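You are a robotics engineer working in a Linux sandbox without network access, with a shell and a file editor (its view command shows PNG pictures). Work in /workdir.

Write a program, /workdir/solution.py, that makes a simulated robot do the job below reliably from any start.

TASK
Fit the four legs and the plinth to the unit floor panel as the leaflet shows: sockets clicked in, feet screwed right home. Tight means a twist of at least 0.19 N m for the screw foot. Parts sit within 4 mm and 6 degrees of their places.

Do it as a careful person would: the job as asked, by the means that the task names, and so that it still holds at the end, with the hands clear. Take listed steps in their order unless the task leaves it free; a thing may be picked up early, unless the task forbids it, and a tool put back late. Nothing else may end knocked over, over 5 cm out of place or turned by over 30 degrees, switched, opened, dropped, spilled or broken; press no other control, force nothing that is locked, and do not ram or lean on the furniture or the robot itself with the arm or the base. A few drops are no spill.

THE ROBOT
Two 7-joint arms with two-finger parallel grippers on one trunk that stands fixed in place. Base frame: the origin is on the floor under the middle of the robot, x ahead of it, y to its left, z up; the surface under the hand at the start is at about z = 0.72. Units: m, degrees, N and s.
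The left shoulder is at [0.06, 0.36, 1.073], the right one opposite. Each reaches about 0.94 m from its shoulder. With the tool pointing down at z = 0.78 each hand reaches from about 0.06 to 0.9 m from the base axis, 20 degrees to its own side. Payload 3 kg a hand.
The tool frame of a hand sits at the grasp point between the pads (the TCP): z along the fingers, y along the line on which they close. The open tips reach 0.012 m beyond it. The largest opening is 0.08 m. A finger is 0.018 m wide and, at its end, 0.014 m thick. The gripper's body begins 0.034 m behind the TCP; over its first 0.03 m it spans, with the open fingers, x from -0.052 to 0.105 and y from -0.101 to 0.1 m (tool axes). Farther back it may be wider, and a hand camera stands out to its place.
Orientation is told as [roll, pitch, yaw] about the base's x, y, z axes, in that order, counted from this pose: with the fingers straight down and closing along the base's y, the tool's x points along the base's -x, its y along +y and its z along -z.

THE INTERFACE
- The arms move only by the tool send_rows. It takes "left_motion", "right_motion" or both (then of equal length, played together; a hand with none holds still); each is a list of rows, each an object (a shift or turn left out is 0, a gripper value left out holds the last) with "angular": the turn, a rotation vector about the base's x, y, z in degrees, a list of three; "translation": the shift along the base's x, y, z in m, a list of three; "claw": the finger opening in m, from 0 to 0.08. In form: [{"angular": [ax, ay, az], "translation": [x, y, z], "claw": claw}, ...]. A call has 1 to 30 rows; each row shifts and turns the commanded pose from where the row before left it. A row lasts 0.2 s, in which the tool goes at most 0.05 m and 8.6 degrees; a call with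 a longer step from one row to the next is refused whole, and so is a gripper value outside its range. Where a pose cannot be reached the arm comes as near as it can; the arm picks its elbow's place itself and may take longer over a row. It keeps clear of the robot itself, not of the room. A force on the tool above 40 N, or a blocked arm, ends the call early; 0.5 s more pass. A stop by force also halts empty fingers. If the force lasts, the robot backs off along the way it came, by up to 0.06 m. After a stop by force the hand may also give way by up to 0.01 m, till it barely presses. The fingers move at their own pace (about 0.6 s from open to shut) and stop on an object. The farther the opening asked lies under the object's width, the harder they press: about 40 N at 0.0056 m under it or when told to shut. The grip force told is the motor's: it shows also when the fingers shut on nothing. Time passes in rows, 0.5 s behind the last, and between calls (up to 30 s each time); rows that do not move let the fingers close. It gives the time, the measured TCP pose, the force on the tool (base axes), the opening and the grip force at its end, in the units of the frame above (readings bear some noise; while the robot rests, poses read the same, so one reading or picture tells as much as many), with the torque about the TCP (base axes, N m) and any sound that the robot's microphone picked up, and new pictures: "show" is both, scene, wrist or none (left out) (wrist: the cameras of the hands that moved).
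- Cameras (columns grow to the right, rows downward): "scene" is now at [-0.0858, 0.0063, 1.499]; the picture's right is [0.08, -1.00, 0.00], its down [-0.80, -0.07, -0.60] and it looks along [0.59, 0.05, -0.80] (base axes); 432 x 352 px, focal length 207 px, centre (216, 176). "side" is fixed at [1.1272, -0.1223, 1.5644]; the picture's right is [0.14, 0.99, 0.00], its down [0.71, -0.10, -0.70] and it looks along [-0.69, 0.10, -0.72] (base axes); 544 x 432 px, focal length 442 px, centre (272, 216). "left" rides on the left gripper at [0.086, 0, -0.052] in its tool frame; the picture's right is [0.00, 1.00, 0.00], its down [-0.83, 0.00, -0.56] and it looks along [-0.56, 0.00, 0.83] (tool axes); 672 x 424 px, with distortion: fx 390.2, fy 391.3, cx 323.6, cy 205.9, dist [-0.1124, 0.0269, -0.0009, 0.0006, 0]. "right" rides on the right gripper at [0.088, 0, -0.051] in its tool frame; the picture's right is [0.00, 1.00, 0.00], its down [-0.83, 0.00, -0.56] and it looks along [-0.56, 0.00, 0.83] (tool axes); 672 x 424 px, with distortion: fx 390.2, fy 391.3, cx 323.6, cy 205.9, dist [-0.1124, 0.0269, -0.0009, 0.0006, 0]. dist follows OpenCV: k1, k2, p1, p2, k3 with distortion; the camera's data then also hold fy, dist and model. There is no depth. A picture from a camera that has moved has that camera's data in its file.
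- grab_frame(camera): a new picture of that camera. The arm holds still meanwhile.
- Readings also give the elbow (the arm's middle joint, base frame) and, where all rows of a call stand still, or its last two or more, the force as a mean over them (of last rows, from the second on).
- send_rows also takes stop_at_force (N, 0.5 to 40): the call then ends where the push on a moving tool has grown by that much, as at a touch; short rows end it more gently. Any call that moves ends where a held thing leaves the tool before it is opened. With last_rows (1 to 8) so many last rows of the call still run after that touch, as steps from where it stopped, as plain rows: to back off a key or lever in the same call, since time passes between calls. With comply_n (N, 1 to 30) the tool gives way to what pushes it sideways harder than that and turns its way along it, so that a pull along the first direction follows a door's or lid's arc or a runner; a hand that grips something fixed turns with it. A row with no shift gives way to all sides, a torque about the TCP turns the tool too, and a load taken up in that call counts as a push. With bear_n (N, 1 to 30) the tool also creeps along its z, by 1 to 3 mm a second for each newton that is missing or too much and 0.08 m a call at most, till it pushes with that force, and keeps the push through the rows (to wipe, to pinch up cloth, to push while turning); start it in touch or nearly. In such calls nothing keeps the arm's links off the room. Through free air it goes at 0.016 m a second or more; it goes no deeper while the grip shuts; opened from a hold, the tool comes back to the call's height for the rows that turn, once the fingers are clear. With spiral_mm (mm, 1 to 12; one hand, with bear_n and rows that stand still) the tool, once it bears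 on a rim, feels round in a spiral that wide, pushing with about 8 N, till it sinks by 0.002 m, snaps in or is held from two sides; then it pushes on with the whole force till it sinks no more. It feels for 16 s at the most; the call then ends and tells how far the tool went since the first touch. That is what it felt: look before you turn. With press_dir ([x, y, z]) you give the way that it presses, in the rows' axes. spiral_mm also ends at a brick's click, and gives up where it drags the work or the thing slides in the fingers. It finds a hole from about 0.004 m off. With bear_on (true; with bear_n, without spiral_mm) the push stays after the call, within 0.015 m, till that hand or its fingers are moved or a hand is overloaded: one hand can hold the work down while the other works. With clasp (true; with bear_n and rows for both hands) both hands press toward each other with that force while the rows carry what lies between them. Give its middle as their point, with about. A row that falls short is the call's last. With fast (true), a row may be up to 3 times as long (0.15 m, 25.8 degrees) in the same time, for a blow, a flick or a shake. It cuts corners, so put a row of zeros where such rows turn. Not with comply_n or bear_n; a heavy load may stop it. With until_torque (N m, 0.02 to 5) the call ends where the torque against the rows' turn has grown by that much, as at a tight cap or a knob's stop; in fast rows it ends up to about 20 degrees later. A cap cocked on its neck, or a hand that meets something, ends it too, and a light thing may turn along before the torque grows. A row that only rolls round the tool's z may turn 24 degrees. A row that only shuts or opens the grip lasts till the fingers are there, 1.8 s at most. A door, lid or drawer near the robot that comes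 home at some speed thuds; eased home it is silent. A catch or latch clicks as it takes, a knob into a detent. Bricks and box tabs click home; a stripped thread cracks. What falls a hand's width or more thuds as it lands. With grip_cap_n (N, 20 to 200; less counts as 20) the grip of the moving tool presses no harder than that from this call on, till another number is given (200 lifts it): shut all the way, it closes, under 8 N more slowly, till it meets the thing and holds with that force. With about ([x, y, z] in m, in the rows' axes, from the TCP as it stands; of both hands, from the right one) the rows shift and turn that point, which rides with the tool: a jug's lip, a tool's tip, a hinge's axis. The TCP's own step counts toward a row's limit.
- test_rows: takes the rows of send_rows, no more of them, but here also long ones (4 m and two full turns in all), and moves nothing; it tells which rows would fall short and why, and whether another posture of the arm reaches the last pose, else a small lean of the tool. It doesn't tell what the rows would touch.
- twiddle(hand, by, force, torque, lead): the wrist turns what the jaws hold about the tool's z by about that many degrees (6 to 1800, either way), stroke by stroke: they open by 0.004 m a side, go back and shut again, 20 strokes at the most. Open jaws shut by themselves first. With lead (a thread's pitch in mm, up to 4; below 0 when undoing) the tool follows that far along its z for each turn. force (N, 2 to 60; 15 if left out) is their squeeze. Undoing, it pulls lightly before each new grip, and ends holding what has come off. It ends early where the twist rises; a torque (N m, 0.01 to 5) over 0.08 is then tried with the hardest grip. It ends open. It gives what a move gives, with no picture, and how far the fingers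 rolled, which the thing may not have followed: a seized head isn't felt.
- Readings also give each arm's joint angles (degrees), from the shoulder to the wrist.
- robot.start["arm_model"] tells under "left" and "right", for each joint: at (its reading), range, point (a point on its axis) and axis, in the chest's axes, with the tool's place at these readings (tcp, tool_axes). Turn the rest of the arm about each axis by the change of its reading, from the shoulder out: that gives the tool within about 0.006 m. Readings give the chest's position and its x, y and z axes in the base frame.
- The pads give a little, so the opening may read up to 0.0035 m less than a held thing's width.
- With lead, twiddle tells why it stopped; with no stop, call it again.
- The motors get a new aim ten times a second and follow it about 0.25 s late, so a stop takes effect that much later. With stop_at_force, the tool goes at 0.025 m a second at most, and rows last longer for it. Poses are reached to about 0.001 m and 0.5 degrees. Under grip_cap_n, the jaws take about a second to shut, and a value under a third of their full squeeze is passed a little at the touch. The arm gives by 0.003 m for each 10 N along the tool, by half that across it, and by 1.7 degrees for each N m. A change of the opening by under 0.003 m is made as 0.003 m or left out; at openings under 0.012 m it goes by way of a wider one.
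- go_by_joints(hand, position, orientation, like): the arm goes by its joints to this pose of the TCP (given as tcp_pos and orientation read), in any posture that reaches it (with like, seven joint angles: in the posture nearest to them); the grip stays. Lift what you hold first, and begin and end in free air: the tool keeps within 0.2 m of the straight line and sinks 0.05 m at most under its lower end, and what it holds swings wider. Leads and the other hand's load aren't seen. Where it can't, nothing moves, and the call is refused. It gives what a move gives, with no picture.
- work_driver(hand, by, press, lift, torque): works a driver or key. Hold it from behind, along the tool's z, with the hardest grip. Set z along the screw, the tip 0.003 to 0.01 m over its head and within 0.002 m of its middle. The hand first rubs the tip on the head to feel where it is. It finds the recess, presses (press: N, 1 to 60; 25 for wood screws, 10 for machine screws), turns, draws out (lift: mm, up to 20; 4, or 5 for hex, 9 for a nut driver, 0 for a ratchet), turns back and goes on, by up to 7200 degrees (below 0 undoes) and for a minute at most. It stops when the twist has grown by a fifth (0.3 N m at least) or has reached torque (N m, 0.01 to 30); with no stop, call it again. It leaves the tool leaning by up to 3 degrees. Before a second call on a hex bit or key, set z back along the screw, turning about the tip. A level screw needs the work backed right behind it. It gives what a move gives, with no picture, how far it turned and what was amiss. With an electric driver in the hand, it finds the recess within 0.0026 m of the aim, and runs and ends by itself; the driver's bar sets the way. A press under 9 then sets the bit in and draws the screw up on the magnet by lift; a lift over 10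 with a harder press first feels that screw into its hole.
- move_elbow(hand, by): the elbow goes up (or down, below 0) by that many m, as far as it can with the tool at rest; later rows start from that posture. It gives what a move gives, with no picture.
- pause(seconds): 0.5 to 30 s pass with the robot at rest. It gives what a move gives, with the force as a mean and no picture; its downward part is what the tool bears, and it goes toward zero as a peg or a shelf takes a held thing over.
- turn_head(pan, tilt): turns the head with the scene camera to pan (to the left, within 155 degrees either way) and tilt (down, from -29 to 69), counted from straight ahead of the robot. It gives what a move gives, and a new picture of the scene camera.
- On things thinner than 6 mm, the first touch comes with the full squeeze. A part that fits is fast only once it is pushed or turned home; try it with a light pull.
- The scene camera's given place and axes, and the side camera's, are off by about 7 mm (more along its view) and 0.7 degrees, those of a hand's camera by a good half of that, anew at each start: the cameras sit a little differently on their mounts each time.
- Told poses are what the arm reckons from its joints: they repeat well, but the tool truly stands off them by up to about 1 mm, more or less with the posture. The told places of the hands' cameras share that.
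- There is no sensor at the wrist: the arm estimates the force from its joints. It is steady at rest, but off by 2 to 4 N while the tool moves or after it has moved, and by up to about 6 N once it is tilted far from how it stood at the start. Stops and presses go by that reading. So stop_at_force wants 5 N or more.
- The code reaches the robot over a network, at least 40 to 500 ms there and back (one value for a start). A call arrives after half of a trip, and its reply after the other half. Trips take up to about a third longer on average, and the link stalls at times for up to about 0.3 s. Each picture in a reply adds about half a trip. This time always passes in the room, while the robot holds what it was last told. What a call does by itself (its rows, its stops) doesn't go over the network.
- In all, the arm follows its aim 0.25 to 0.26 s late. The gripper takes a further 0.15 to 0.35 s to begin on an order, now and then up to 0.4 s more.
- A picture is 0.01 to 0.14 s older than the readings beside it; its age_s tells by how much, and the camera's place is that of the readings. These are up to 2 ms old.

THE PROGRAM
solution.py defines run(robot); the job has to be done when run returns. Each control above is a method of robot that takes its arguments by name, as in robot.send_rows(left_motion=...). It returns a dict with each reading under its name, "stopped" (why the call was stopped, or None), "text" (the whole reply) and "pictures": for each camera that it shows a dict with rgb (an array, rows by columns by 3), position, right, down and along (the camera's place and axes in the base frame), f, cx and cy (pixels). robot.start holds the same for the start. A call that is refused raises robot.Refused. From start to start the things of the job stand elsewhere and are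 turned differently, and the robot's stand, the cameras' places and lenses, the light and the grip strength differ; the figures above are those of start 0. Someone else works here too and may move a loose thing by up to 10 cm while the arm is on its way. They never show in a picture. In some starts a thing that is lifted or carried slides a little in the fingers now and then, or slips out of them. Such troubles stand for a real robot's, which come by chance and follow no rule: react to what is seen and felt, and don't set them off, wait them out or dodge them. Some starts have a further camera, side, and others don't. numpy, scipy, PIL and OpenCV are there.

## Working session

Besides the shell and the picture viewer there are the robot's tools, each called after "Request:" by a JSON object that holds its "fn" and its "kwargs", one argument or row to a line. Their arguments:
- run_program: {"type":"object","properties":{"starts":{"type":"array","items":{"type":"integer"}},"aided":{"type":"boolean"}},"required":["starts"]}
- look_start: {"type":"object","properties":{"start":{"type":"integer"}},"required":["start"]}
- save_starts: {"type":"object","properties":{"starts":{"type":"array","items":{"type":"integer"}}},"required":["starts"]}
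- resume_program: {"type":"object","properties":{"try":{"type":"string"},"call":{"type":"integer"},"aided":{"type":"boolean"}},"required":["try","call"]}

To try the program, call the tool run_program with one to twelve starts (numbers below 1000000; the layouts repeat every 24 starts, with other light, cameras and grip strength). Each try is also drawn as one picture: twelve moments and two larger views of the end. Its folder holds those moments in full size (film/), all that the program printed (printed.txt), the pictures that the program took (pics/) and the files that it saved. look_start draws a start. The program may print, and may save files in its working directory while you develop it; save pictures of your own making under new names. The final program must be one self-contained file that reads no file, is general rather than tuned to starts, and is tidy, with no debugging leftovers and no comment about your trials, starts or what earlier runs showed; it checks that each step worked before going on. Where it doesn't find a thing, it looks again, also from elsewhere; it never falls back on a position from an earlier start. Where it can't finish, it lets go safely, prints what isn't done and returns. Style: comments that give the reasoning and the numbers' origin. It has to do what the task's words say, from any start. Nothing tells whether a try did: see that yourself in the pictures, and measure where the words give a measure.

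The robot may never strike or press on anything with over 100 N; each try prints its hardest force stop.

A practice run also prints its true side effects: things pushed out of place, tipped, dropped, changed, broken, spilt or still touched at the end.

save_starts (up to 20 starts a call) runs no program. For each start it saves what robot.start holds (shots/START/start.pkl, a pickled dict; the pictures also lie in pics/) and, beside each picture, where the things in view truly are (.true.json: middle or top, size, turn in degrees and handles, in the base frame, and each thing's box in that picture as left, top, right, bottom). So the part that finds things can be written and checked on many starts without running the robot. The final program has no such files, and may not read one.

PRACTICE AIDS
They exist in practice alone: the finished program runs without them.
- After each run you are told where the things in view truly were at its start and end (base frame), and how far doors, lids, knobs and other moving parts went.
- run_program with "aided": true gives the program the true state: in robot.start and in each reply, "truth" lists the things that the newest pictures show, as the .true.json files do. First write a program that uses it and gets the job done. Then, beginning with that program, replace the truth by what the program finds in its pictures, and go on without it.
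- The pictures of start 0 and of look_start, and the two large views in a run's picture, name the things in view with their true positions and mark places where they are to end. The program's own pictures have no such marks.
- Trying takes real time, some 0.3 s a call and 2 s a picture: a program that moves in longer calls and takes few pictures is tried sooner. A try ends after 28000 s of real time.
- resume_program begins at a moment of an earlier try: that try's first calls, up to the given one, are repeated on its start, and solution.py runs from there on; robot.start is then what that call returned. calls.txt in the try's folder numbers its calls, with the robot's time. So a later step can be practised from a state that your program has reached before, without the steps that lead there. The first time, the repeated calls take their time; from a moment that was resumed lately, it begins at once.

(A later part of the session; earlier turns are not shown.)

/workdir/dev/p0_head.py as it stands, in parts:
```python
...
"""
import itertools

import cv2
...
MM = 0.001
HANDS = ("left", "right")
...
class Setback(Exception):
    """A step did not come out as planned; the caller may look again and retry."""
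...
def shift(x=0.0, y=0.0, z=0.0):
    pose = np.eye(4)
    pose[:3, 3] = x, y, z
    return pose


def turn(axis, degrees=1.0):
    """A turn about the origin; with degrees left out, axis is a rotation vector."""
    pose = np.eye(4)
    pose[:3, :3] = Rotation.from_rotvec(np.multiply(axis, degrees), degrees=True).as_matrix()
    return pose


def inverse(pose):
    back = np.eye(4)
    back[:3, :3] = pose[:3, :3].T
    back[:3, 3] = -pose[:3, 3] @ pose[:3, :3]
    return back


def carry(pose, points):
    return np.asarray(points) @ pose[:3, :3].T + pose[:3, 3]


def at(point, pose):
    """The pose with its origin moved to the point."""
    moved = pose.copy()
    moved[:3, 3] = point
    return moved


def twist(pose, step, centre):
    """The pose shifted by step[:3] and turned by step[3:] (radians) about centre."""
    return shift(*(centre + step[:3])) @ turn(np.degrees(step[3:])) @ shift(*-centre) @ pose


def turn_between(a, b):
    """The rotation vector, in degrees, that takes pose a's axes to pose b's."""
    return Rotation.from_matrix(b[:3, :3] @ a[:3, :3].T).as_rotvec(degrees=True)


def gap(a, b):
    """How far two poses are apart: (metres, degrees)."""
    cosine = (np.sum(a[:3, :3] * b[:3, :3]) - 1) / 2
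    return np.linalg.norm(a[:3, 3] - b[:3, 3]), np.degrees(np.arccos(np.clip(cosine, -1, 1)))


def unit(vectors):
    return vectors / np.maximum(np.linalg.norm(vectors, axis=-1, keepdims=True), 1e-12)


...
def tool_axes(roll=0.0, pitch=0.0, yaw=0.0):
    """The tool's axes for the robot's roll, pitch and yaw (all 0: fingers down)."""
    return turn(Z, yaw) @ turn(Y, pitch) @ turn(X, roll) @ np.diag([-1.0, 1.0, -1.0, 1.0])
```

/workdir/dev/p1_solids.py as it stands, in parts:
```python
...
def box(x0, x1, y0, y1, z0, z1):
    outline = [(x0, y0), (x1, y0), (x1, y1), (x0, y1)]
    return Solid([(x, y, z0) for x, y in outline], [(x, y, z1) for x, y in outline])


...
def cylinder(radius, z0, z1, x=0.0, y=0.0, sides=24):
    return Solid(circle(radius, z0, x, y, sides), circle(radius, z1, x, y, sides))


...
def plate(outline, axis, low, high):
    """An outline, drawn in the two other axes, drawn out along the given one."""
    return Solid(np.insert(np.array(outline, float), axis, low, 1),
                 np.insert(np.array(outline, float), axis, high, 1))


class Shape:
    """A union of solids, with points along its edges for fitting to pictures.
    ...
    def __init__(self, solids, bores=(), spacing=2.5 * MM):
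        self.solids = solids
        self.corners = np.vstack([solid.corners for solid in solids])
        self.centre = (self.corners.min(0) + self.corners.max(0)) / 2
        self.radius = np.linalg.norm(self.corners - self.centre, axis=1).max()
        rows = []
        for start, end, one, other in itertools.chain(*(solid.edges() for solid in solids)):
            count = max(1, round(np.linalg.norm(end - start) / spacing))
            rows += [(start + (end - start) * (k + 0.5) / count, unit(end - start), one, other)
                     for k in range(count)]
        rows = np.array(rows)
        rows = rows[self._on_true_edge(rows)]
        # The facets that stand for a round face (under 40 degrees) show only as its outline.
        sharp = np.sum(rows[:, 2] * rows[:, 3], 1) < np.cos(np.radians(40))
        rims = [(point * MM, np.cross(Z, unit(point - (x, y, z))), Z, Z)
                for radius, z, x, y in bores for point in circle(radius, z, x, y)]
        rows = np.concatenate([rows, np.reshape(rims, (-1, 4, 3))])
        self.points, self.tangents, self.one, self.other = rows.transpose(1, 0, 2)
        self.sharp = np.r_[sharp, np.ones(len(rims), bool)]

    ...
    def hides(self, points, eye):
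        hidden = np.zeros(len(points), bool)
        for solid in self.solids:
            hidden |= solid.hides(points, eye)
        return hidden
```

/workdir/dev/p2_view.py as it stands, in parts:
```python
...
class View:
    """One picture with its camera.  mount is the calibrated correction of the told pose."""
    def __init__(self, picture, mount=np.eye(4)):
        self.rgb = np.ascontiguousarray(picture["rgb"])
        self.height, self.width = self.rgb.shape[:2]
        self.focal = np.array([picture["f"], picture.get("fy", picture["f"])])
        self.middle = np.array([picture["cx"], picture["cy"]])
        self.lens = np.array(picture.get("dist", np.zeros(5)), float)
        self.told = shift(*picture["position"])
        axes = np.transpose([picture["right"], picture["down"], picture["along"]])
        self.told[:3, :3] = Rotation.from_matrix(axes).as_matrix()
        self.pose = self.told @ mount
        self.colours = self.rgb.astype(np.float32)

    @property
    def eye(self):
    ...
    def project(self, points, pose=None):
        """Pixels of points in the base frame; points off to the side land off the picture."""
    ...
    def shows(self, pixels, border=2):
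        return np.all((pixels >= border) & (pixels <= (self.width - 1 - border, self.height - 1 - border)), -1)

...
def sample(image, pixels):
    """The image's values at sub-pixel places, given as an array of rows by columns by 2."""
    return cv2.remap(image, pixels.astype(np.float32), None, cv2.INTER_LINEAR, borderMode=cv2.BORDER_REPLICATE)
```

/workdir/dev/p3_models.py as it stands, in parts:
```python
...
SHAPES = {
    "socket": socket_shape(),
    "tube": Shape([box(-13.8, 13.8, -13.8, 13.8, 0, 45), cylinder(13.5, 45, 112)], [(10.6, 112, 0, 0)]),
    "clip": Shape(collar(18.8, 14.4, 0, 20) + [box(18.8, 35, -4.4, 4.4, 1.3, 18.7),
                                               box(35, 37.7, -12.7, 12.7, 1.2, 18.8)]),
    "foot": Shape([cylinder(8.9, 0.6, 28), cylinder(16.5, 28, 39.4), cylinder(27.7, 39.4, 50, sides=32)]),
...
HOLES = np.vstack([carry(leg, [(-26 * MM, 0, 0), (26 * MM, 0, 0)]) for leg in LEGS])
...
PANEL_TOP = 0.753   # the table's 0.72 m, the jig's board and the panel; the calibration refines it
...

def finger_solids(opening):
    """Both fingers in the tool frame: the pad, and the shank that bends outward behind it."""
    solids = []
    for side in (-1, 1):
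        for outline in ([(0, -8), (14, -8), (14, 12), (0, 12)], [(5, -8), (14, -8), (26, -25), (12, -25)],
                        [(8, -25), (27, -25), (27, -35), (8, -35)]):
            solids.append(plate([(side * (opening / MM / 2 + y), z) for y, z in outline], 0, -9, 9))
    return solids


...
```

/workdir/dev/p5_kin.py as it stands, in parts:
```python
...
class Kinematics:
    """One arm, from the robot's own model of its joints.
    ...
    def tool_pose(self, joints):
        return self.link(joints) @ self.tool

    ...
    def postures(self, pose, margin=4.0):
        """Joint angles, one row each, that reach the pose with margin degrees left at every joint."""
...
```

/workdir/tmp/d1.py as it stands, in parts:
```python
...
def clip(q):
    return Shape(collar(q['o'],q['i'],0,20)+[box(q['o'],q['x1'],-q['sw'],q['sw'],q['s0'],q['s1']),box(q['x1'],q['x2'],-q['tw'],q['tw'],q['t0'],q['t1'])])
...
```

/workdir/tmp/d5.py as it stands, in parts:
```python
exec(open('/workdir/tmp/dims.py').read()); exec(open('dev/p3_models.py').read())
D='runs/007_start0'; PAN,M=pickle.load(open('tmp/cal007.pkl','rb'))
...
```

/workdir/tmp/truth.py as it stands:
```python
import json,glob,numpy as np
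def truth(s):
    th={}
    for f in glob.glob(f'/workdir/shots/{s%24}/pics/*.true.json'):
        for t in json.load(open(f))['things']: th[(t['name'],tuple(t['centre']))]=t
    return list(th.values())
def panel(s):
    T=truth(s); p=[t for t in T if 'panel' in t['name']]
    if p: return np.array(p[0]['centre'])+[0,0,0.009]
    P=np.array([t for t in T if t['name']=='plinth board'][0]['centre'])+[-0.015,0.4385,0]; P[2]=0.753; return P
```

View /workdir/tmp/a.png

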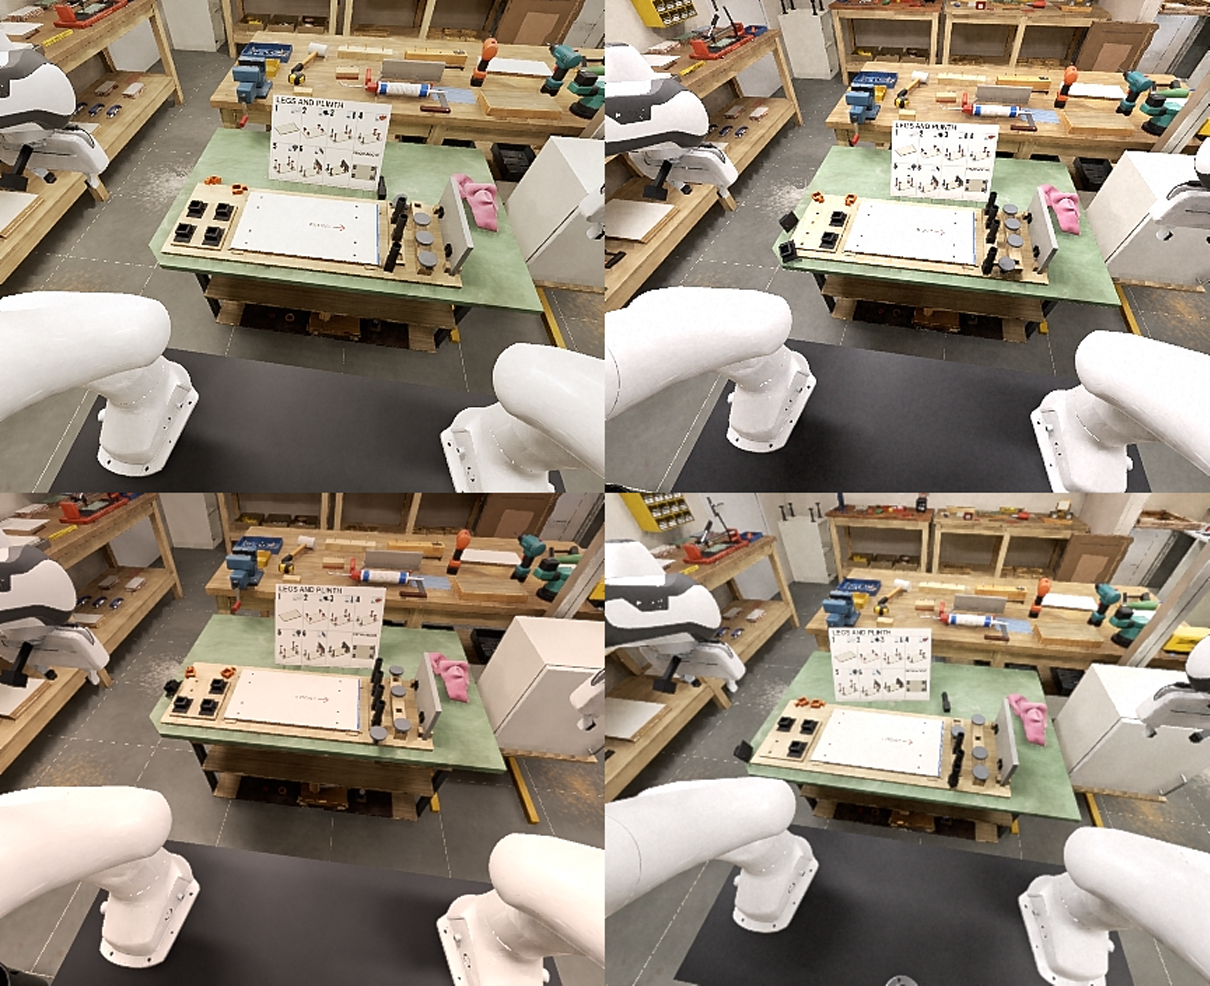

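```bash
cd /workdir; python3 - <<'E'
import re
p=open('dev/p0_head.py').read()
p=p.replace("import itertools\n","import functools\nimport itertools\n")
p=p.replace('''def carry(pose, points):
    return np.asarray(points) @ pose[:3, :3].T + pose[:3, 3]
''','''def carry(pose, points):
    return np.asarray(points) @ pose[:3, :3].T + pose[:3, 3]
''')
p=p.replace('''def twist(pose, step, centre):
    """The pose shifted by step[:3] and turned by step[3:] (radians) about centre."""
    return shift(*(centre + step[:3])) @ turn(np.degrees(step[3:])) @ shift(*-centre) @ pose
''','''def twist(poses, steps, centre):
    """Poses shifted by steps[:3] and turned by steps[3:] (radians) about centre, a point of their own frame."""
    moved = poses.copy()
    moved[..., :3, :3] = Rotation.from_rotvec(steps[..., 3:]).as_matrix() @ poses[..., :3, :3]
    moved[..., :3, 3] += steps[..., :3] + (poses[..., :3, :3] - moved[..., :3, :3]) @ centre
    return moved
''')
open('dev/p0_head.py','w').write(p)

p=open('dev/p1_solids.py').read()
p=p.replace('''        self.centre = (self.corners.min(0) + self.corners.max(0)) / 2
''','''        self.low, self.high = self.corners.min(0), self.corners.max(0)
        self.centre = (self.low + self.high) / 2
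''')
p=p.replace('''            hidden |= solid.hides(points, eye)
        return hidden
''','''            hidden |= solid.hides(points, eye)
        return hidden

    def facing(self, eye):
        """Of each edge point, how many of its two faces are turned toward the eye."""
        sight = eye - self.points
        return (np.sum(sight * self.one, 1) > 0).astype(int) + (np.sum(sight * self.other, 1) > 0)

    @functools.cached_property
    def outlines(self):
        """For each of the DIRECTIONS, 48 points spread along the silhouette, and the way outward there."""
        points, outward = [], []
        for direction in DIRECTIONS:
            eye = self.centre + 8 * self.radius * direction
            rim = np.flatnonzero(self.facing(eye) == 1)
            across = np.cross(self.tangents[rim], direction)
            across *= np.sign(np.sum(across * (self.one + self.other)[rim], 1))[:, None]
            beside = self.points[rim] + 0.7 * MM * unit(across)
            length = np.cumsum(np.linalg.norm(across, axis=1) * ~self.hides(2 * beside - eye, eye))
            chosen = np.searchsorted(length, (np.arange(48) + 0.5) / 48 * length[-1])
            points.append(self.points[rim[chosen]])
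            outward.append(unit(across[chosen]))
        return np.array(points), np.array(outward)


def spiral_directions(count):
    """Directions spread evenly over the sphere, each a golden angle on from the last."""
    z = np.linspace(-1, 1, 2 * count + 1)[1::2]
    around = np.arange(count) * np.pi * (3 - np.sqrt(5))
    return np.c_[np.sqrt(1 - z * z) * np.cos(around), np.sqrt(1 - z * z) * np.sin(around), z]


DIRECTIONS = spiral_directions(300)
AMPLE = 30 * MM     # gaps wider than this need not be measured


class Body:
    """A shape at a pose."""

    def __init__(self, shape, pose):
        self.shape, self.pose = shape, pose

    @property
    def centre(self):
        return carry(self.pose, self.shape.centre)

    def distance(self, points, limit=AMPLE):
        """A lower bound of the nearest point's distance, up to the limit."""
        local = carry(inverse(self.pose), points)
        near = local[np.all((local > self.shape.low - limit) & (local < self.shape.high + limit), 1)]
        return min(limit, self.shape.distance(near).min()) if len(near) else limit

    def clearance(self, other):
        """The gap to another body: from this one's edges to its faces, and from its corners to this one's."""
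        if np.linalg.norm(self.centre - other.centre) > self.shape.radius + other.shape.radius + AMPLE:
            return AMPLE
        return min(other.distance(carry(self.pose, self.shape.points)),
                   self.distance(carry(other.pose, other.shape.corners)))

    def hides(self, points, eye):
        hidden = np.zeros(len(points), bool)
        aside = np.linalg.norm(np.cross(unit(points - eye), self.centre - eye), axis=1)
        near = aside < self.shape.radius
        if near.any():
            back = inverse(self.pose)
            hidden[near] = self.shape.hides(carry(back, points[near]), carry(back, eye))
        return hidden
''')
open('dev/p1_solids.py','w').write(p)

p=open('dev/p3_models.py').read()
i=p.index('def finger_solids')
p=p[:i]+'''@functools.cache
def finger_shape(opening):
    """Both fingers in the tool frame, this many mm apart: the pad, and the shank that bends outward."""
    solids = []
    for side in (-1, 1):
        for outline in ([(0, -8), (14, -8), (14, 12), (0, 12)], [(5, -8), (14, -8), (26, -25), (12, -25)],
                        [(8, -25), (27, -25), (27, -35), (8, -35)]):
            solids.append(plate([(side * (opening / 2 + y), z) for y, z in outline], 0, -9, 9))
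    return Shape(solids, spacing=5 * MM)


def fingers(pose, opening):
    return Body(finger_shape(round(opening / MM)), pose)


# The rest of the hand in the tool frame: body, counterweight, camera, its stalk, and the last link,
# whose bulge is counted on all sides.
HAND = Shape([box(-19, 19, -102, 102, -107, -34), box(-52, -19, -17, 17, -78, -40),
              plate([(98, -45), (76, -59), (88, -79), (110, -63)], 1, -14, 14),
              plate([(19, -96), (84, -64), (88, -74), (19, -106)], 1, -7, 7),
              cylinder(46, -230, -100, sides=12), cylinder(90, -150, -108, sides=12)], spacing=8 * MM)
FOREARM_RADIUS = 0.075


class Part(Body):
    def __init__(self, kind, pose):
        super().__init__(SHAPES[kind], pose)
        self.kind = kind
        self.fitted = False


class Scene:
    """What the program knows of the bench."""

    def __init__(self):
        self.bench = None
        self.fixtures = []
        self.parts = []
        self.arms = []

    def bodies(self, but=()):
        return [body for body in self.fixtures + self.parts if body not in but]

    def loose(self, kind):
        return [part for part in self.parts if part.kind == kind and not part.fitted]


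'''
open('dev/p3_models.py','w').write(p)
E
cat > dev/p4b_bench.py <<'E'
# ------------------------------------------------- the panel and the cameras

def find_panel(view):
    """The panel's rough pose, from the scene picture laid flat and matched to a sketch of the jig."""
    cell = 6 * MM
    xs, ys = np.arange(-0.3, 1.5, cell), np.arange(-0.9, 1.0, cell)
    plan = np.stack(np.meshgrid(xs, ys, [PANEL_TOP], indexing="ij"), -1)[:, :, 0]
    flat = sample(view.colours, view.project(plan))
    reach = np.arange(-80, 81) * cell
    around = np.stack(np.meshgrid(reach, reach, [0.0], indexing="ij"), -1)[:, :, 0]
    matches = []
    for yaw in range(-90, 90, 3):
        x, y, _ = np.abs(carry(turn(Z, -yaw), around) / MM).transpose(2, 0, 1)
        # White panel on a wooden board on a green table; the racks' ends are left out.
        sketch = np.select([((x < 132) & (y < 230))[..., None], (x < 170)[..., None]],
                           [(1.0, 1.0, 1.0), (0.9, 0.8, 0.6)], (0.55, 0.68, 0.5)).astype(np.float32)
        counts = ((x < 205) & (y < 275)).astype(np.float32)
        match = np.nan_to_num(cv2.matchTemplate(flat, sketch, cv2.TM_CCOEFF_NORMED, mask=counts), posinf=0, neginf=0)
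        i, j = np.unravel_index(match.argmax(), match.shape)
        matches.append((match[i, j], yaw, plan[i + 80, j + 80]))
    quality, yaw, middle = max(matches, key=lambda match: match[0])
    if quality < 0.5:
        return None

    def stripe(pose):
        """The bluest line along the edge that the pose takes for the front."""
        band = np.stack(np.meshgrid(np.arange(-100, 101, 5), np.arange(-250, -200, 3), [0]), -1)[:, :, 0] * MM
        colours = sample(view.colours, view.project(carry(pose, band)))
        return (colours[..., 2] - colours[..., 0]).mean(1).max()

    return max((at(middle, turn(Z, yaw + half)) for half in (0, 180)), key=stripe)


def dark_spots(view):
    """The middles of small, round, dark spots on a bright ground."""
    grey = view.colours[..., 2]
    ground = cv2.morphologyEx(cv2.GaussianBlur(grey, (0, 0), 1), cv2.MORPH_CLOSE, np.ones((31, 31), np.uint8))
    depth = 1 - grey / np.maximum(ground, 1)
    labels, _ = ndimage.label((depth > 0.25) & (ground > 0.6 * np.percentile(grey, 95)))
    spots = []
    for label, (rows, columns) in enumerate(ndimage.find_objects(labels), 1):
        height, width = rows.stop - rows.start, columns.stop - columns.start
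        area = np.sum(labels[rows, columns] == label)
        if not (25 < area < 600 and area > 0.6 * width * height and max(width, height) < 2 * min(width, height)):
            continue
        # Counting only up to a shallow depth keeps a lit wall of the hole from pulling the middle aside.
        weights = np.clip((depth - 0.12) / 0.25, 0, 1) * cv2.dilate(np.uint8(labels == label), np.ones((5, 5)))
        spots.append(ndimage.center_of_mass(weights)[::-1])
    spots = np.reshape(spots, (-1, 2))
    return spots[view.shows(spots, 12)]


def pair_up(expected, spots, slack):
    """Rows of (hole, spot), under the common shift of up to slack pixels that pairs the most of them."""
    apart = spots[None] - expected[:, None]
    best, best_worth = np.zeros((0, 2), int), 1.0
    for common in apart[np.linalg.norm(apart, axis=2) < slack]:
        pairs = np.argwhere(np.linalg.norm(apart - common, axis=2) < 3 + slack / 5)
        worth = len(pairs) - np.linalg.norm(common) / slack
        if worth > best_worth:
            best, best_worth = pairs, worth
    return best


def calibrate(views, bench):
    """How a hand camera sits on its mount, and where the panel is: whatever best explains the holes seen."""
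    spots = [dark_spots(view) for view in views]

    def unpack(values):
        return twist(np.eye(4), values[:6], np.zeros(3)), twist(bench, np.insert(values[6:], 3, (0, 0)), np.zeros(3))

    def expected(values):
        mount, panel = unpack(values)
        return [view.project(carry(panel, HOLES), view.told @ mount) for view in views]

    def misses(values, pairings):
        return np.concatenate([(holes[pairs[:, 0]] - seen[pairs[:, 1]]).ravel()
                               for holes, seen, pairs in zip(expected(values), spots, pairings)])

    values = np.zeros(10)
    for slack in (60, 8):
        pairings = [pair_up(holes, seen, slack) for holes, seen in zip(expected(values), spots)]
        if sum(len(pairs) >= 3 for pairs in pairings) < 5:
            return None
        fit = least_squares(misses, values, args=(pairings,), loss="cauchy", f_scale=slack / 12, x_scale=MM)
        values = fit.x
    return unpack(values) if np.median(np.abs(fit.fun)) < 1 else None


E
cat > dev/p6_arm.py <<'E'
# ------------------------------------------------------------------- arms

ROW = 0.2           # s
BRISK = 0.10        # m/s, away from things
GENTLE = 0.025      # m/s; the arm stops 0.25 s late and yields 3.3 N/mm, so a touch gains about 20 N at most
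SPARE = 20 * MM     # the room that a move by joints leaves round everything


def awkwardness(joints, kinematics):
    """Low for postures with the elbow up, the forearm untwisted and all joints far from their stops."""
    room = np.minimum(joints - kinematics.low, kinematics.high - joints)
    return (joints[..., 2] / 70) ** 2 + (joints[..., 4] / 110) ** 2 + np.sum(np.maximum(0, 1 - room / 30) ** 2, -1)


class Arm:
    """One arm with its hand and camera: its readings, its moves, and the part that it holds."""

    def __init__(self, robot, hand, scene):
        self.robot, self.hand, self.scene = robot, hand, scene
        self.kinematics = Kinematics(robot.start, hand)
        self.load = self.hold = None        # the part in the fingers, and its pose in the tool frame
        self.note(robot.start)
        self.camera = inverse(self.pose) @ View(robot.start["pictures"][hand]).told
        self.mount = np.eye(4)
        self.bench = None                   # the panel's pose by this arm's own reckoning
        # Beside its own shoulder and well above the bench, the hand is out of the other's way and of sight.
        shoulder = self.kinematics.shoulder
        self.side = np.sign(shoulder[1])
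        self.rest = at(shoulder + (0.29, 0.17 * self.side, 0.03), tool_axes())

    def note(self, reply):
        self.pose = at(reply[f"{self.hand}_tcp_pos"], tool_axes(*reply[f"{self.hand}_orientation"]))
        self.joints = np.array(reply[f"{self.hand}_joint angles"], float)
        self.opening = reply[f"{self.hand}_grip_width"]
        if self.load:
            self.load.pose = self.pose @ self.hold
        return reply

    # -- what is possible

    def posture(self, pose, like=None):
        """The easiest joint angles for a pose, or those nearest to like; None if it is out of reach."""
        options = self.kinematics.postures(pose)
        if not len(options):
            return None
        cost = awkwardness(options, self.kinematics)
        if like is None:
            return options[np.argmin(cost + np.sum(((options - self.joints) / 400) ** 2, 1))]
        nearest = options[np.argmin(0.05 * cost + np.sum(((options - like) / 60) ** 2, 1))]
        return nearest if np.abs(nearest - like).max() < 60 else None

    def clearance(self, pose, joints, opening, but=(), load=None):
        """The narrowest gap between this arm (with a load, as shape and hold) and the things around it."""
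        own = [Body(HAND, pose), fingers(pose, opening)] + ([Body(load[0], pose @ load[1])] if load else [])
        forearm = self.kinematics.forearm(joints)
        others = self.scene.bodies(but) + [Body(HAND, arm.pose) for arm in self.scene.arms if arm is not self]
        return min(min(other.distance(forearm, FOREARM_RADIUS + AMPLE) - FOREARM_RADIUS,
                       *(body.clearance(other) for body in own)) for other in others)

    def room_at(self, joints):
        """The clearance in a posture, with the fingers and their load as they are now."""
        load = (self.load.shape, self.hold) if self.load else None
        return self.clearance(self.kinematics.tool_pose(joints), joints, self.opening, [self.load], load)

    def sweep_is_free(self, start, end, margin):
        """Whether all joints may turn evenly from one posture to the other."""
        steps = np.linspace(start, end, 2 + int(np.abs(end - start).sum() / 6))
        path = np.array([self.kinematics.tool_pose(joints)[:3, 3] for joints in steps])
        # The robot refuses a path that sinks 0.05 m or strays 0.2 m.
        if path[:, 2].min() < min(path[0, 2], path[-1, 2]) - 0.04:
            return False
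        if np.linalg.norm(path - np.linspace(path[0], path[-1], len(path)), axis=1).max() > 0.17:
            return False
        return all(self.room_at(joints) >= margin for joints in steps[1:-1])

    def routes(self, goal):
        """Free ways to a posture, as lists of postures: the straight one, then over ever higher points."""
        def raised(joints):
            pose = self.kinematics.tool_pose(joints)
            inward = unit((self.kinematics.shoulder - pose[:3, 3]) * (1, 1, 0))
            tries = ((self.posture(shift(*(rise * Z + back * inward)) @ pose, joints) for back in (0, 0.6 * rise))
                     for rise in (0.04, 0.09, 0.16))
            return [[]] + [[found] for pair in tries for found in [q for q in pair if q is not None][:1]]

        margin = min(SPARE, 0.7 * self.room_at(self.joints), 0.7 * self.room_at(goal))
        free = functools.cache(lambda a, b: self.sweep_is_free(np.array(a), np.array(b), margin))
        ends = sorted(itertools.product(enumerate(raised(self.joints)), enumerate(raised(goal))),
                      key=lambda pair: pair[0][0] + pair[1][0])
        halfway = (self.joints + goal) / 2
        upright = self.posture(at(self.kinematics.shoulder + (0.4, -0.15 * self.side, 0.03), tool_axes()))
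        for middle in [[]] + raised(halfway)[1:] + [[upright]]:
            for (_, up), (_, down) in ends:
                route = [tuple(joints) for joints in [self.joints] + up + middle + down + [goal]]
                if all(free(*leg) for leg in itertools.pairwise(route)):
                    yield np.array(route[1:])

    # -- moving

    def travel(self, pose, joints=None):
        """Goes through free air to a pose."""
        joints = self.posture(pose) if joints is None else joints
        if joints is None:
            raise Setback(f"the {self.hand} hand cannot reach that far")
        for route in itertools.islice(self.routes(joints), 4):
            try:
                for via in route[:-1]:
                    self.swing_to(self.kinematics.tool_pose(via), via)
                return self.swing_to(pose, joints)
            except self.robot.Refused:
                continue
        raise Setback(f"the {self.hand} hand found no free way")

    def swing_to(self, pose, joints):
        orientation = Rotation.from_matrix((pose @ inverse(tool_axes()))[:3, :3]).as_euler("xyz", degrees=True)
        reply = self.note(self.robot.go_by_joints(hand=self.hand, position=pose[:3, 3].tolist(),
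                                                  orientation=orientation.tolist(), like=joints.tolist()))
        self.check(reply)

    def check(self, reply):
        if reply["stopped"]:
            raise Setback(f"the {self.hand} hand was stopped: {reply['stopped']}")

    def send(self, rows, **options):
        for first in range(0, len(rows), 30):
            reply = self.note(self.robot.send_rows(**{f"{self.hand}_motion": rows[first:first + 30]}, **options))
            if reply["stopped"]:
                break
        return reply

    def glide(self, pose, speed, **options):
        """Goes straight to a pose.  Counting from the measured pose takes up what the arm lagged before."""
        distance, degrees = gap(self.pose, pose)
        count = 1 + int(max(distance / (speed * ROW), degrees / 5))
        row = {"translation": ((pose - self.pose)[:3, 3] / count).tolist(),
               "angular": (turn_between(self.pose, pose) / count).tolist()}
        return self.send([row] * count, **options)

    def claw(self, opening, **options):
        return self.send([{"claw": float(np.clip(opening, 0, 0.08))}], **options)

    def park(self):
        if gap(self.pose, self.rest)[0] > 0.02:
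            self.travel(self.rest)

    # -- looking

    def picture(self):
        view = View(self.robot.grab_frame(camera=self.hand)["pictures"][self.hand], self.mount)
        view.tool = view.told @ inverse(self.camera)
        view.blockers = [fingers(view.tool, self.opening)]
        return view

    def look(self, target, distance, roll, pitch, yaw):
        """A picture with the target in its middle, or None if the hand cannot get there.

        The yaw counts from the line from the shoulder to the target.
        """
        outward = target - self.kinematics.shoulder
        axes = tool_axes(roll, pitch, yaw + np.degrees(np.arctan2(outward[1], outward[0])))
        pose = at(target - carry(axes @ self.camera @ self.mount, distance * Z), axes)
        joints = self.posture(pose)
        if joints is None or self.room_at(joints) < SPARE:
            return None
        try:
            self.travel(pose, joints)
        except Setback:
            return None
        return self.picture()


E
python3 - <<'E'
p=open('/workdir/dev/p2_view.py').read()
p=p.replace('''        self.colours = self.rgb.astype(np.float32)
''','''        self.colours = self.rgb.astype(np.float32)
        self.tool, self.blockers = None, []     # of a hand's camera: the tool's pose, and its fingers
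''')
open('/workdir/dev/p2_view.py','w').write(p)
E
cat > dev/lib.py <<'E'
import sys,pickle,glob,time,os
sys.path.insert(0,'/workdir/tmp')
for _f in sorted(glob.glob('/workdir/dev/p[0-9]*.py')): exec(compile(open(_f).read(),_f,'exec'))
import truth as TR
np.set_printoptions(precision=2,suppress=True,linewidth=170)
E
cat > tmp/t1.py <<'E'
exec(open('/workdir/dev/lib.py').read())
for s in (2,5,6,7):
    v=View(pickle.load(open(f'runs/006_start{s}/scene.pkl','rb'))['pic']); t=time.time(); b=find_panel(v)
    print(s,(b[:3,3]-TR.panel(s))*1000,np.degrees(np.arctan2(b[1,0],b[0,0])),time.time()-t)
    for h in HANDS:
        vs=[View(pickle.load(open(f,'rb'))['pic']) for f in sorted(glob.glob(f'runs/006_start{s}/cal_{h}*.pkl'))]
        t=time.time(); m,p=calibrate(vs,b); print('   ',h,m[:3,3]*1000,turn_between(np.eye(4),m),(p[:3,3]-TR.panel(s))*1000,turn_between(np.eye(4),p),round(time.time()-t,2))
for s in range(0,24,2):
    v=View(pickle.load(open(f'shots/{s}/start.pkl','rb'))['pictures']['scene']); b=find_panel(v)
    print(s,None if b is None else ((b[:3,3]-TR.panel(s))*1000,np.degrees(np.arctan2(b[1,0],b[0,0])).round()))
E
python3 tmp/t1.py
```

```text
2 [13. 15.  0.] 0.0 2.264411211013794
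    left [ 4.51 -2.91 -7.52] [-0.18 -0.34 -0.05] [-0.15  0.47 -0.81] [ 0.    0.   -0.06] 0.22
    right [-0.94  0.35 -0.18] [0.06 0.45 0.33] [-0.62 -0.11  0.65] [0.   0.   0.03] 0.19
5 [ 1. 15.  0.] 0.0 2.2391726970672607
    left [ 2.58 -3.61  3.89] [-0.06 -0.27  0.05] [-0.6  -0.05 -0.19] [ 0.    0.   -0.19] 0.22
    right [1.21 2.21 0.98] [ 0.08 -0.26 -0.18] [-0.68 -0.23  0.03] [0.   0.   0.09] 0.15
6 [ 9. 19.  0.] 0.0 2.147063732147217
    left [-0.1   1.49  0.43] [-0.04 -0.01  0.03] [ 0.16 -0.54  0.03] [ 0.    0.   -0.02] 0.17
    right [ 2.92 -0.79  9.69] [ 0.37 -0.52 -0.01] [-0.41 -0.06  1.14] [0.   0.   0.06] 0.18
7 [ 5. 17.  0.] 0.0 2.142024278640747
    left [-1.56  0.07 -2.02] [-0.24  0.45 -0.45] [ 0.59 -0.23 -0.99] [0.   0.   0.22] 0.19
    right [-1.83  0.07 -6.53] [-0.15 -0.11  0.36] [-0.31  0.76  0.34] [ 0.    0.   -0.06] 0.18
0 (array([ 1., -7.,  0.]), np.float64(0.0))
2 (array([13.,  9.,  0.]), np.float64(0.0))
4 (array([-11.,  -5.,   0.]), np.float64(0.0))
6 (array([ 9., 19.,  0.]), np.float64(0.0))
8 (array([-5.,  3.,  0.]), np.float64(0.0))
10 (array([-5., -9.,  0.]), np.float64(0.0))
12 (array([-15.,   3.,   0.]), np.float64(0.0))
14 (array([-3.,  1.,  0.]), np.float64(0.0))
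16 (array([-1., -9.,  0.]), np.float64(0.0))
18 (array([9., 1., 0.]), np.float64(0.0))
20 (array([ 7., 15.,  0.]), np.float64(0.0))
22 (array([ 9., 21.,  0.]), np.float64(0.0))
```

```bash
cd /workdir; cat > dev/build.sh <<'E'
#!/bin/bash
# build.sh [tail.py]: solution.py from the pieces (+ optional development tail)
cd /workdir; cat dev/p[0-9]*.py $1 > solution.py; python3 -c "import ast;ast.parse(open('solution.py').read())" && wc -l solution.py
E
chmod +x dev/build.sh
cat > dev/tail_data.py <<'E'
import pickle,time,os
def run(robot):
    t0=time.time(); c0=time.process_time()
    scene=Scene(); arms=scene.arms=[Arm(robot,h,scene) for h in HANDS]
    for a in arms: a.park()
    r=robot.turn_head(pan=8,tilt=50); out={'scene':r['pictures']['scene'],'truth':list(r.get('truth',[]))}
    bench=find_panel(View(out['scene']))
    scene.fixtures=[Body(JIG,bench),Body(LEAFLET,bench@shift(0.2,-0.04,TABLE))]
    grab=robot.grab_frame; last={}
    class R:
        Refused=robot.Refused
        def __getattr__(s,k): return getattr(robot,k)
        def grab_frame(s,camera):
            r=grab(camera=camera); last['pic']=r['pictures'][camera]; out['truth']+=r.get('truth',[]); return r
    for a in arms:
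        a.robot=R(); s=a.side; vs=[]; out['cal_'+a.hand]=[]; out['sur_'+a.hand]=[]; miss=[]
        for i,(y,d,ro,p,yaw) in enumerate([(.05,.33,0,25,0),(.13,.28,0,-5,0),(.0,.3,0,15,70),(.13,.22,0,25,100),(0,.3,0,15,-70),(.12,.24,20,15,-20),(-.1,.26,-20,10,20)]):
            v=a.look(carry(bench,(-0.02,s*y,0)),d,ro*s,p,yaw*s)
            if v: vs.append(v); out['cal_'+a.hand].append(last['pic'])
            else: miss.append('c%d'%i)
        a.mount,a.bench=calibrate(vs,bench)
        y=0.385 if s>0 else -0.325
        for i,(x,p,yaw) in enumerate([(-.07,10,75),(.15,10,75),(.2,15,0),(.0,34,0),(-.08,5,0),(-.07,10,-75),(.15,10,-75),(-.05,10,-150)]):
            v=a.look(carry(a.bench,(x,y,0)),.36,0,p,yaw*s)
            if v: out['sur_'+a.hand].append((i,last['pic']))
            else: miss.append('s%d'%i)
        a.park(); out[a.hand]=(a.mount,a.bench,a.camera)
        if miss: print(a.hand,miss)
    pickle.dump(out,open('data.pkl','wb'))
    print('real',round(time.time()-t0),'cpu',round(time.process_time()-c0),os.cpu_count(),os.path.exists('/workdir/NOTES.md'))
E
dev/build.sh dev/tail_data.py
```

```text
841 solution.py
```

Request:
{"fn": "run_program", "kwargs": {
  "starts": [0,4],
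  "aided": true
}}

```text
start 0: the program ran to its end; ended at 94 s after 65 calls; force stops 0; side effects: none; picture: runs/012_start0/film.png
truly, at the start (base frame, m): leg tube middle [0.341, -0.226, 0.791], turned 156.0 degrees; leg tube middle [0.458, -0.248, 0.791], turned -90.0 degrees; leg tube middle [0.533, -0.248, 0.791], turned -90.0 degrees; leg tube middle [0.608, -0.248, 0.791], turned -90.0 degrees; plinth clip middle [0.633, 0.425, 0.745], turned 141.0 degrees; plinth clip middle [0.632, 0.304, 0.745], turned -172.0 degrees; plinth board middle [0.488, -0.401, 0.804], turned -90.0 degrees; leg socket middle [0.327, 0.504, 0.749], turned 123.0 degrees; screw foot middle [0.358, -0.325, 0.762], turned -90.0 degrees; leg socket middle [0.378, 0.332, 0.757], turned -90.0 degrees; screw foot middle [0.44, -0.325, 0.762], turned -90.0 degrees; leg socket middle [0.488, 0.427, 0.757], turned -90.0 degrees; screw foot middle [0.522, -0.325, 0.762], turned -90.0 degrees; leg socket middle [0.488, 0.332, 0.757], turned -90.0 degrees; screw foot middle [0.666, -0.314, 0.738], turned 0.0 degrees; unit floor panel middle [0.473, 0.037, 0.744], turned -90.0 degrees
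truly, at the end (base frame, m): leg tube middle [0.341, -0.226, 0.791], turned 156.0 degrees; leg tube middle [0.458, -0.248, 0.791], turned -90.0 degrees; leg tube middle [0.533, -0.248, 0.791], turned -90.0 degrees; leg tube middle [0.608, -0.248, 0.791], turned -90.0 degrees; plinth clip middle [0.633, 0.425, 0.745], turned 141.0 degrees; plinth clip middle [0.632, 0.304, 0.745], turned -172.0 degrees; plinth board middle [0.488, -0.401, 0.804], turned -90.0 degrees; leg socket middle [0.327, 0.504, 0.749], turned 123.0 degrees; screw foot middle [0.358, -0.325, 0.762], turned -90.0 degrees; leg socket middle [0.378, 0.332, 0.757], turned -90.0 degrees; screw foot middle [0.44, -0.325, 0.762], turned -90.0 degrees; leg socket middle [0.488, 0.427, 0.757], turned -90.0 degrees; screw foot middle [0.522, -0.325, 0.762], turned -90.0 degrees; leg socket middle [0.488, 0.332, 0.757], turned -90.0 degrees; screw foot middle [0.666, -0.314, 0.738], turned 0.0 degrees
truly, parts that move: vice handle turns from 0 (shut) to 5040 (open) degrees: 1440 at the start, 1440 to 1440 on the way, 1440 at the end
real 68 cpu 5 2 True

start 4: the program ran to its end; ended at 104 s after 62 calls; force stops 0; side effects: none; picture: runs/012_start4/film.png
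truly, at the start (base frame, m): leg tube middle [0.461, -0.151, 0.791], turned -114.0 degrees; leg tube middle [0.608, -0.148, 0.791], turned -90.0 degrees; leg tube middle [0.683, -0.148, 0.791], turned -90.0 degrees; leg tube middle [0.758, -0.148, 0.791], turned -90.0 degrees; plinth clip middle [0.746, 0.607, 0.737], turned -173.0 degrees; plinth clip middle [0.785, 0.441, 0.745], turned -101.0 degrees; plinth board middle [0.638, -0.302, 0.804], turned -90.0 degrees; leg socket middle [0.528, 0.527, 0.757], turned -90.0 degrees; screw foot middle [0.508, -0.225, 0.762], turned -90.0 degrees; leg socket middle [0.528, 0.432, 0.757], turned -90.0 degrees; screw foot middle [0.59, -0.225, 0.762], turned -90.0 degrees; leg socket middle [0.638, 0.527, 0.757], turned -90.0 degrees; screw foot middle [0.672, -0.225, 0.762], turned -90.0 degrees; leg socket middle [0.638, 0.432, 0.757], turned -90.0 degrees; screw foot middle [0.906, -0.218, 0.745], turned -109.0 degrees; unit floor panel middle [0.623, 0.137, 0.744], turned -90.0 degrees
truly, at the end (base frame, m): leg tube middle [0.461, -0.151, 0.791], turned -114.0 degrees; leg tube middle [0.608, -0.148, 0.791], turned -90.0 degrees; leg tube middle [0.683, -0.148, 0.791], turned -90.0 degrees; leg tube middle [0.758, -0.148, 0.791], turned -90.0 degrees; plinth clip middle [0.746, 0.607, 0.737], turned -173.0 degrees; plinth clip middle [0.785, 0.441, 0.745], turned -101.0 degrees; plinth board middle [0.638, -0.302, 0.804], turned -90.0 degrees; leg socket middle [0.528, 0.527, 0.757], turned -90.0 degrees; screw foot middle [0.508, -0.225, 0.762], turned -90.0 degrees; leg socket middle [0.528, 0.432, 0.757], turned -90.0 degrees; screw foot middle [0.59, -0.225, 0.762], turned -90.0 degrees; leg socket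 middle [0.638, 0.527, 0.757], turned -90.0 degrees; screw foot middle [0.672, -0.225, 0.762], turned -90.0 degrees; leg socket middle [0.638, 0.432, 0.757], turned -90.0 degrees; screw foot middle [0.906, -0.218, 0.745], turned -109.0 degrees
truly, parts that move: vice handle turns from 0 (shut) to 5040 (open) degrees: 1440 at the start, 1440 to 1440 on the way, 1440 at the end
left ['s2']
right ['s2']
real 73 cpu 5 2 True
```

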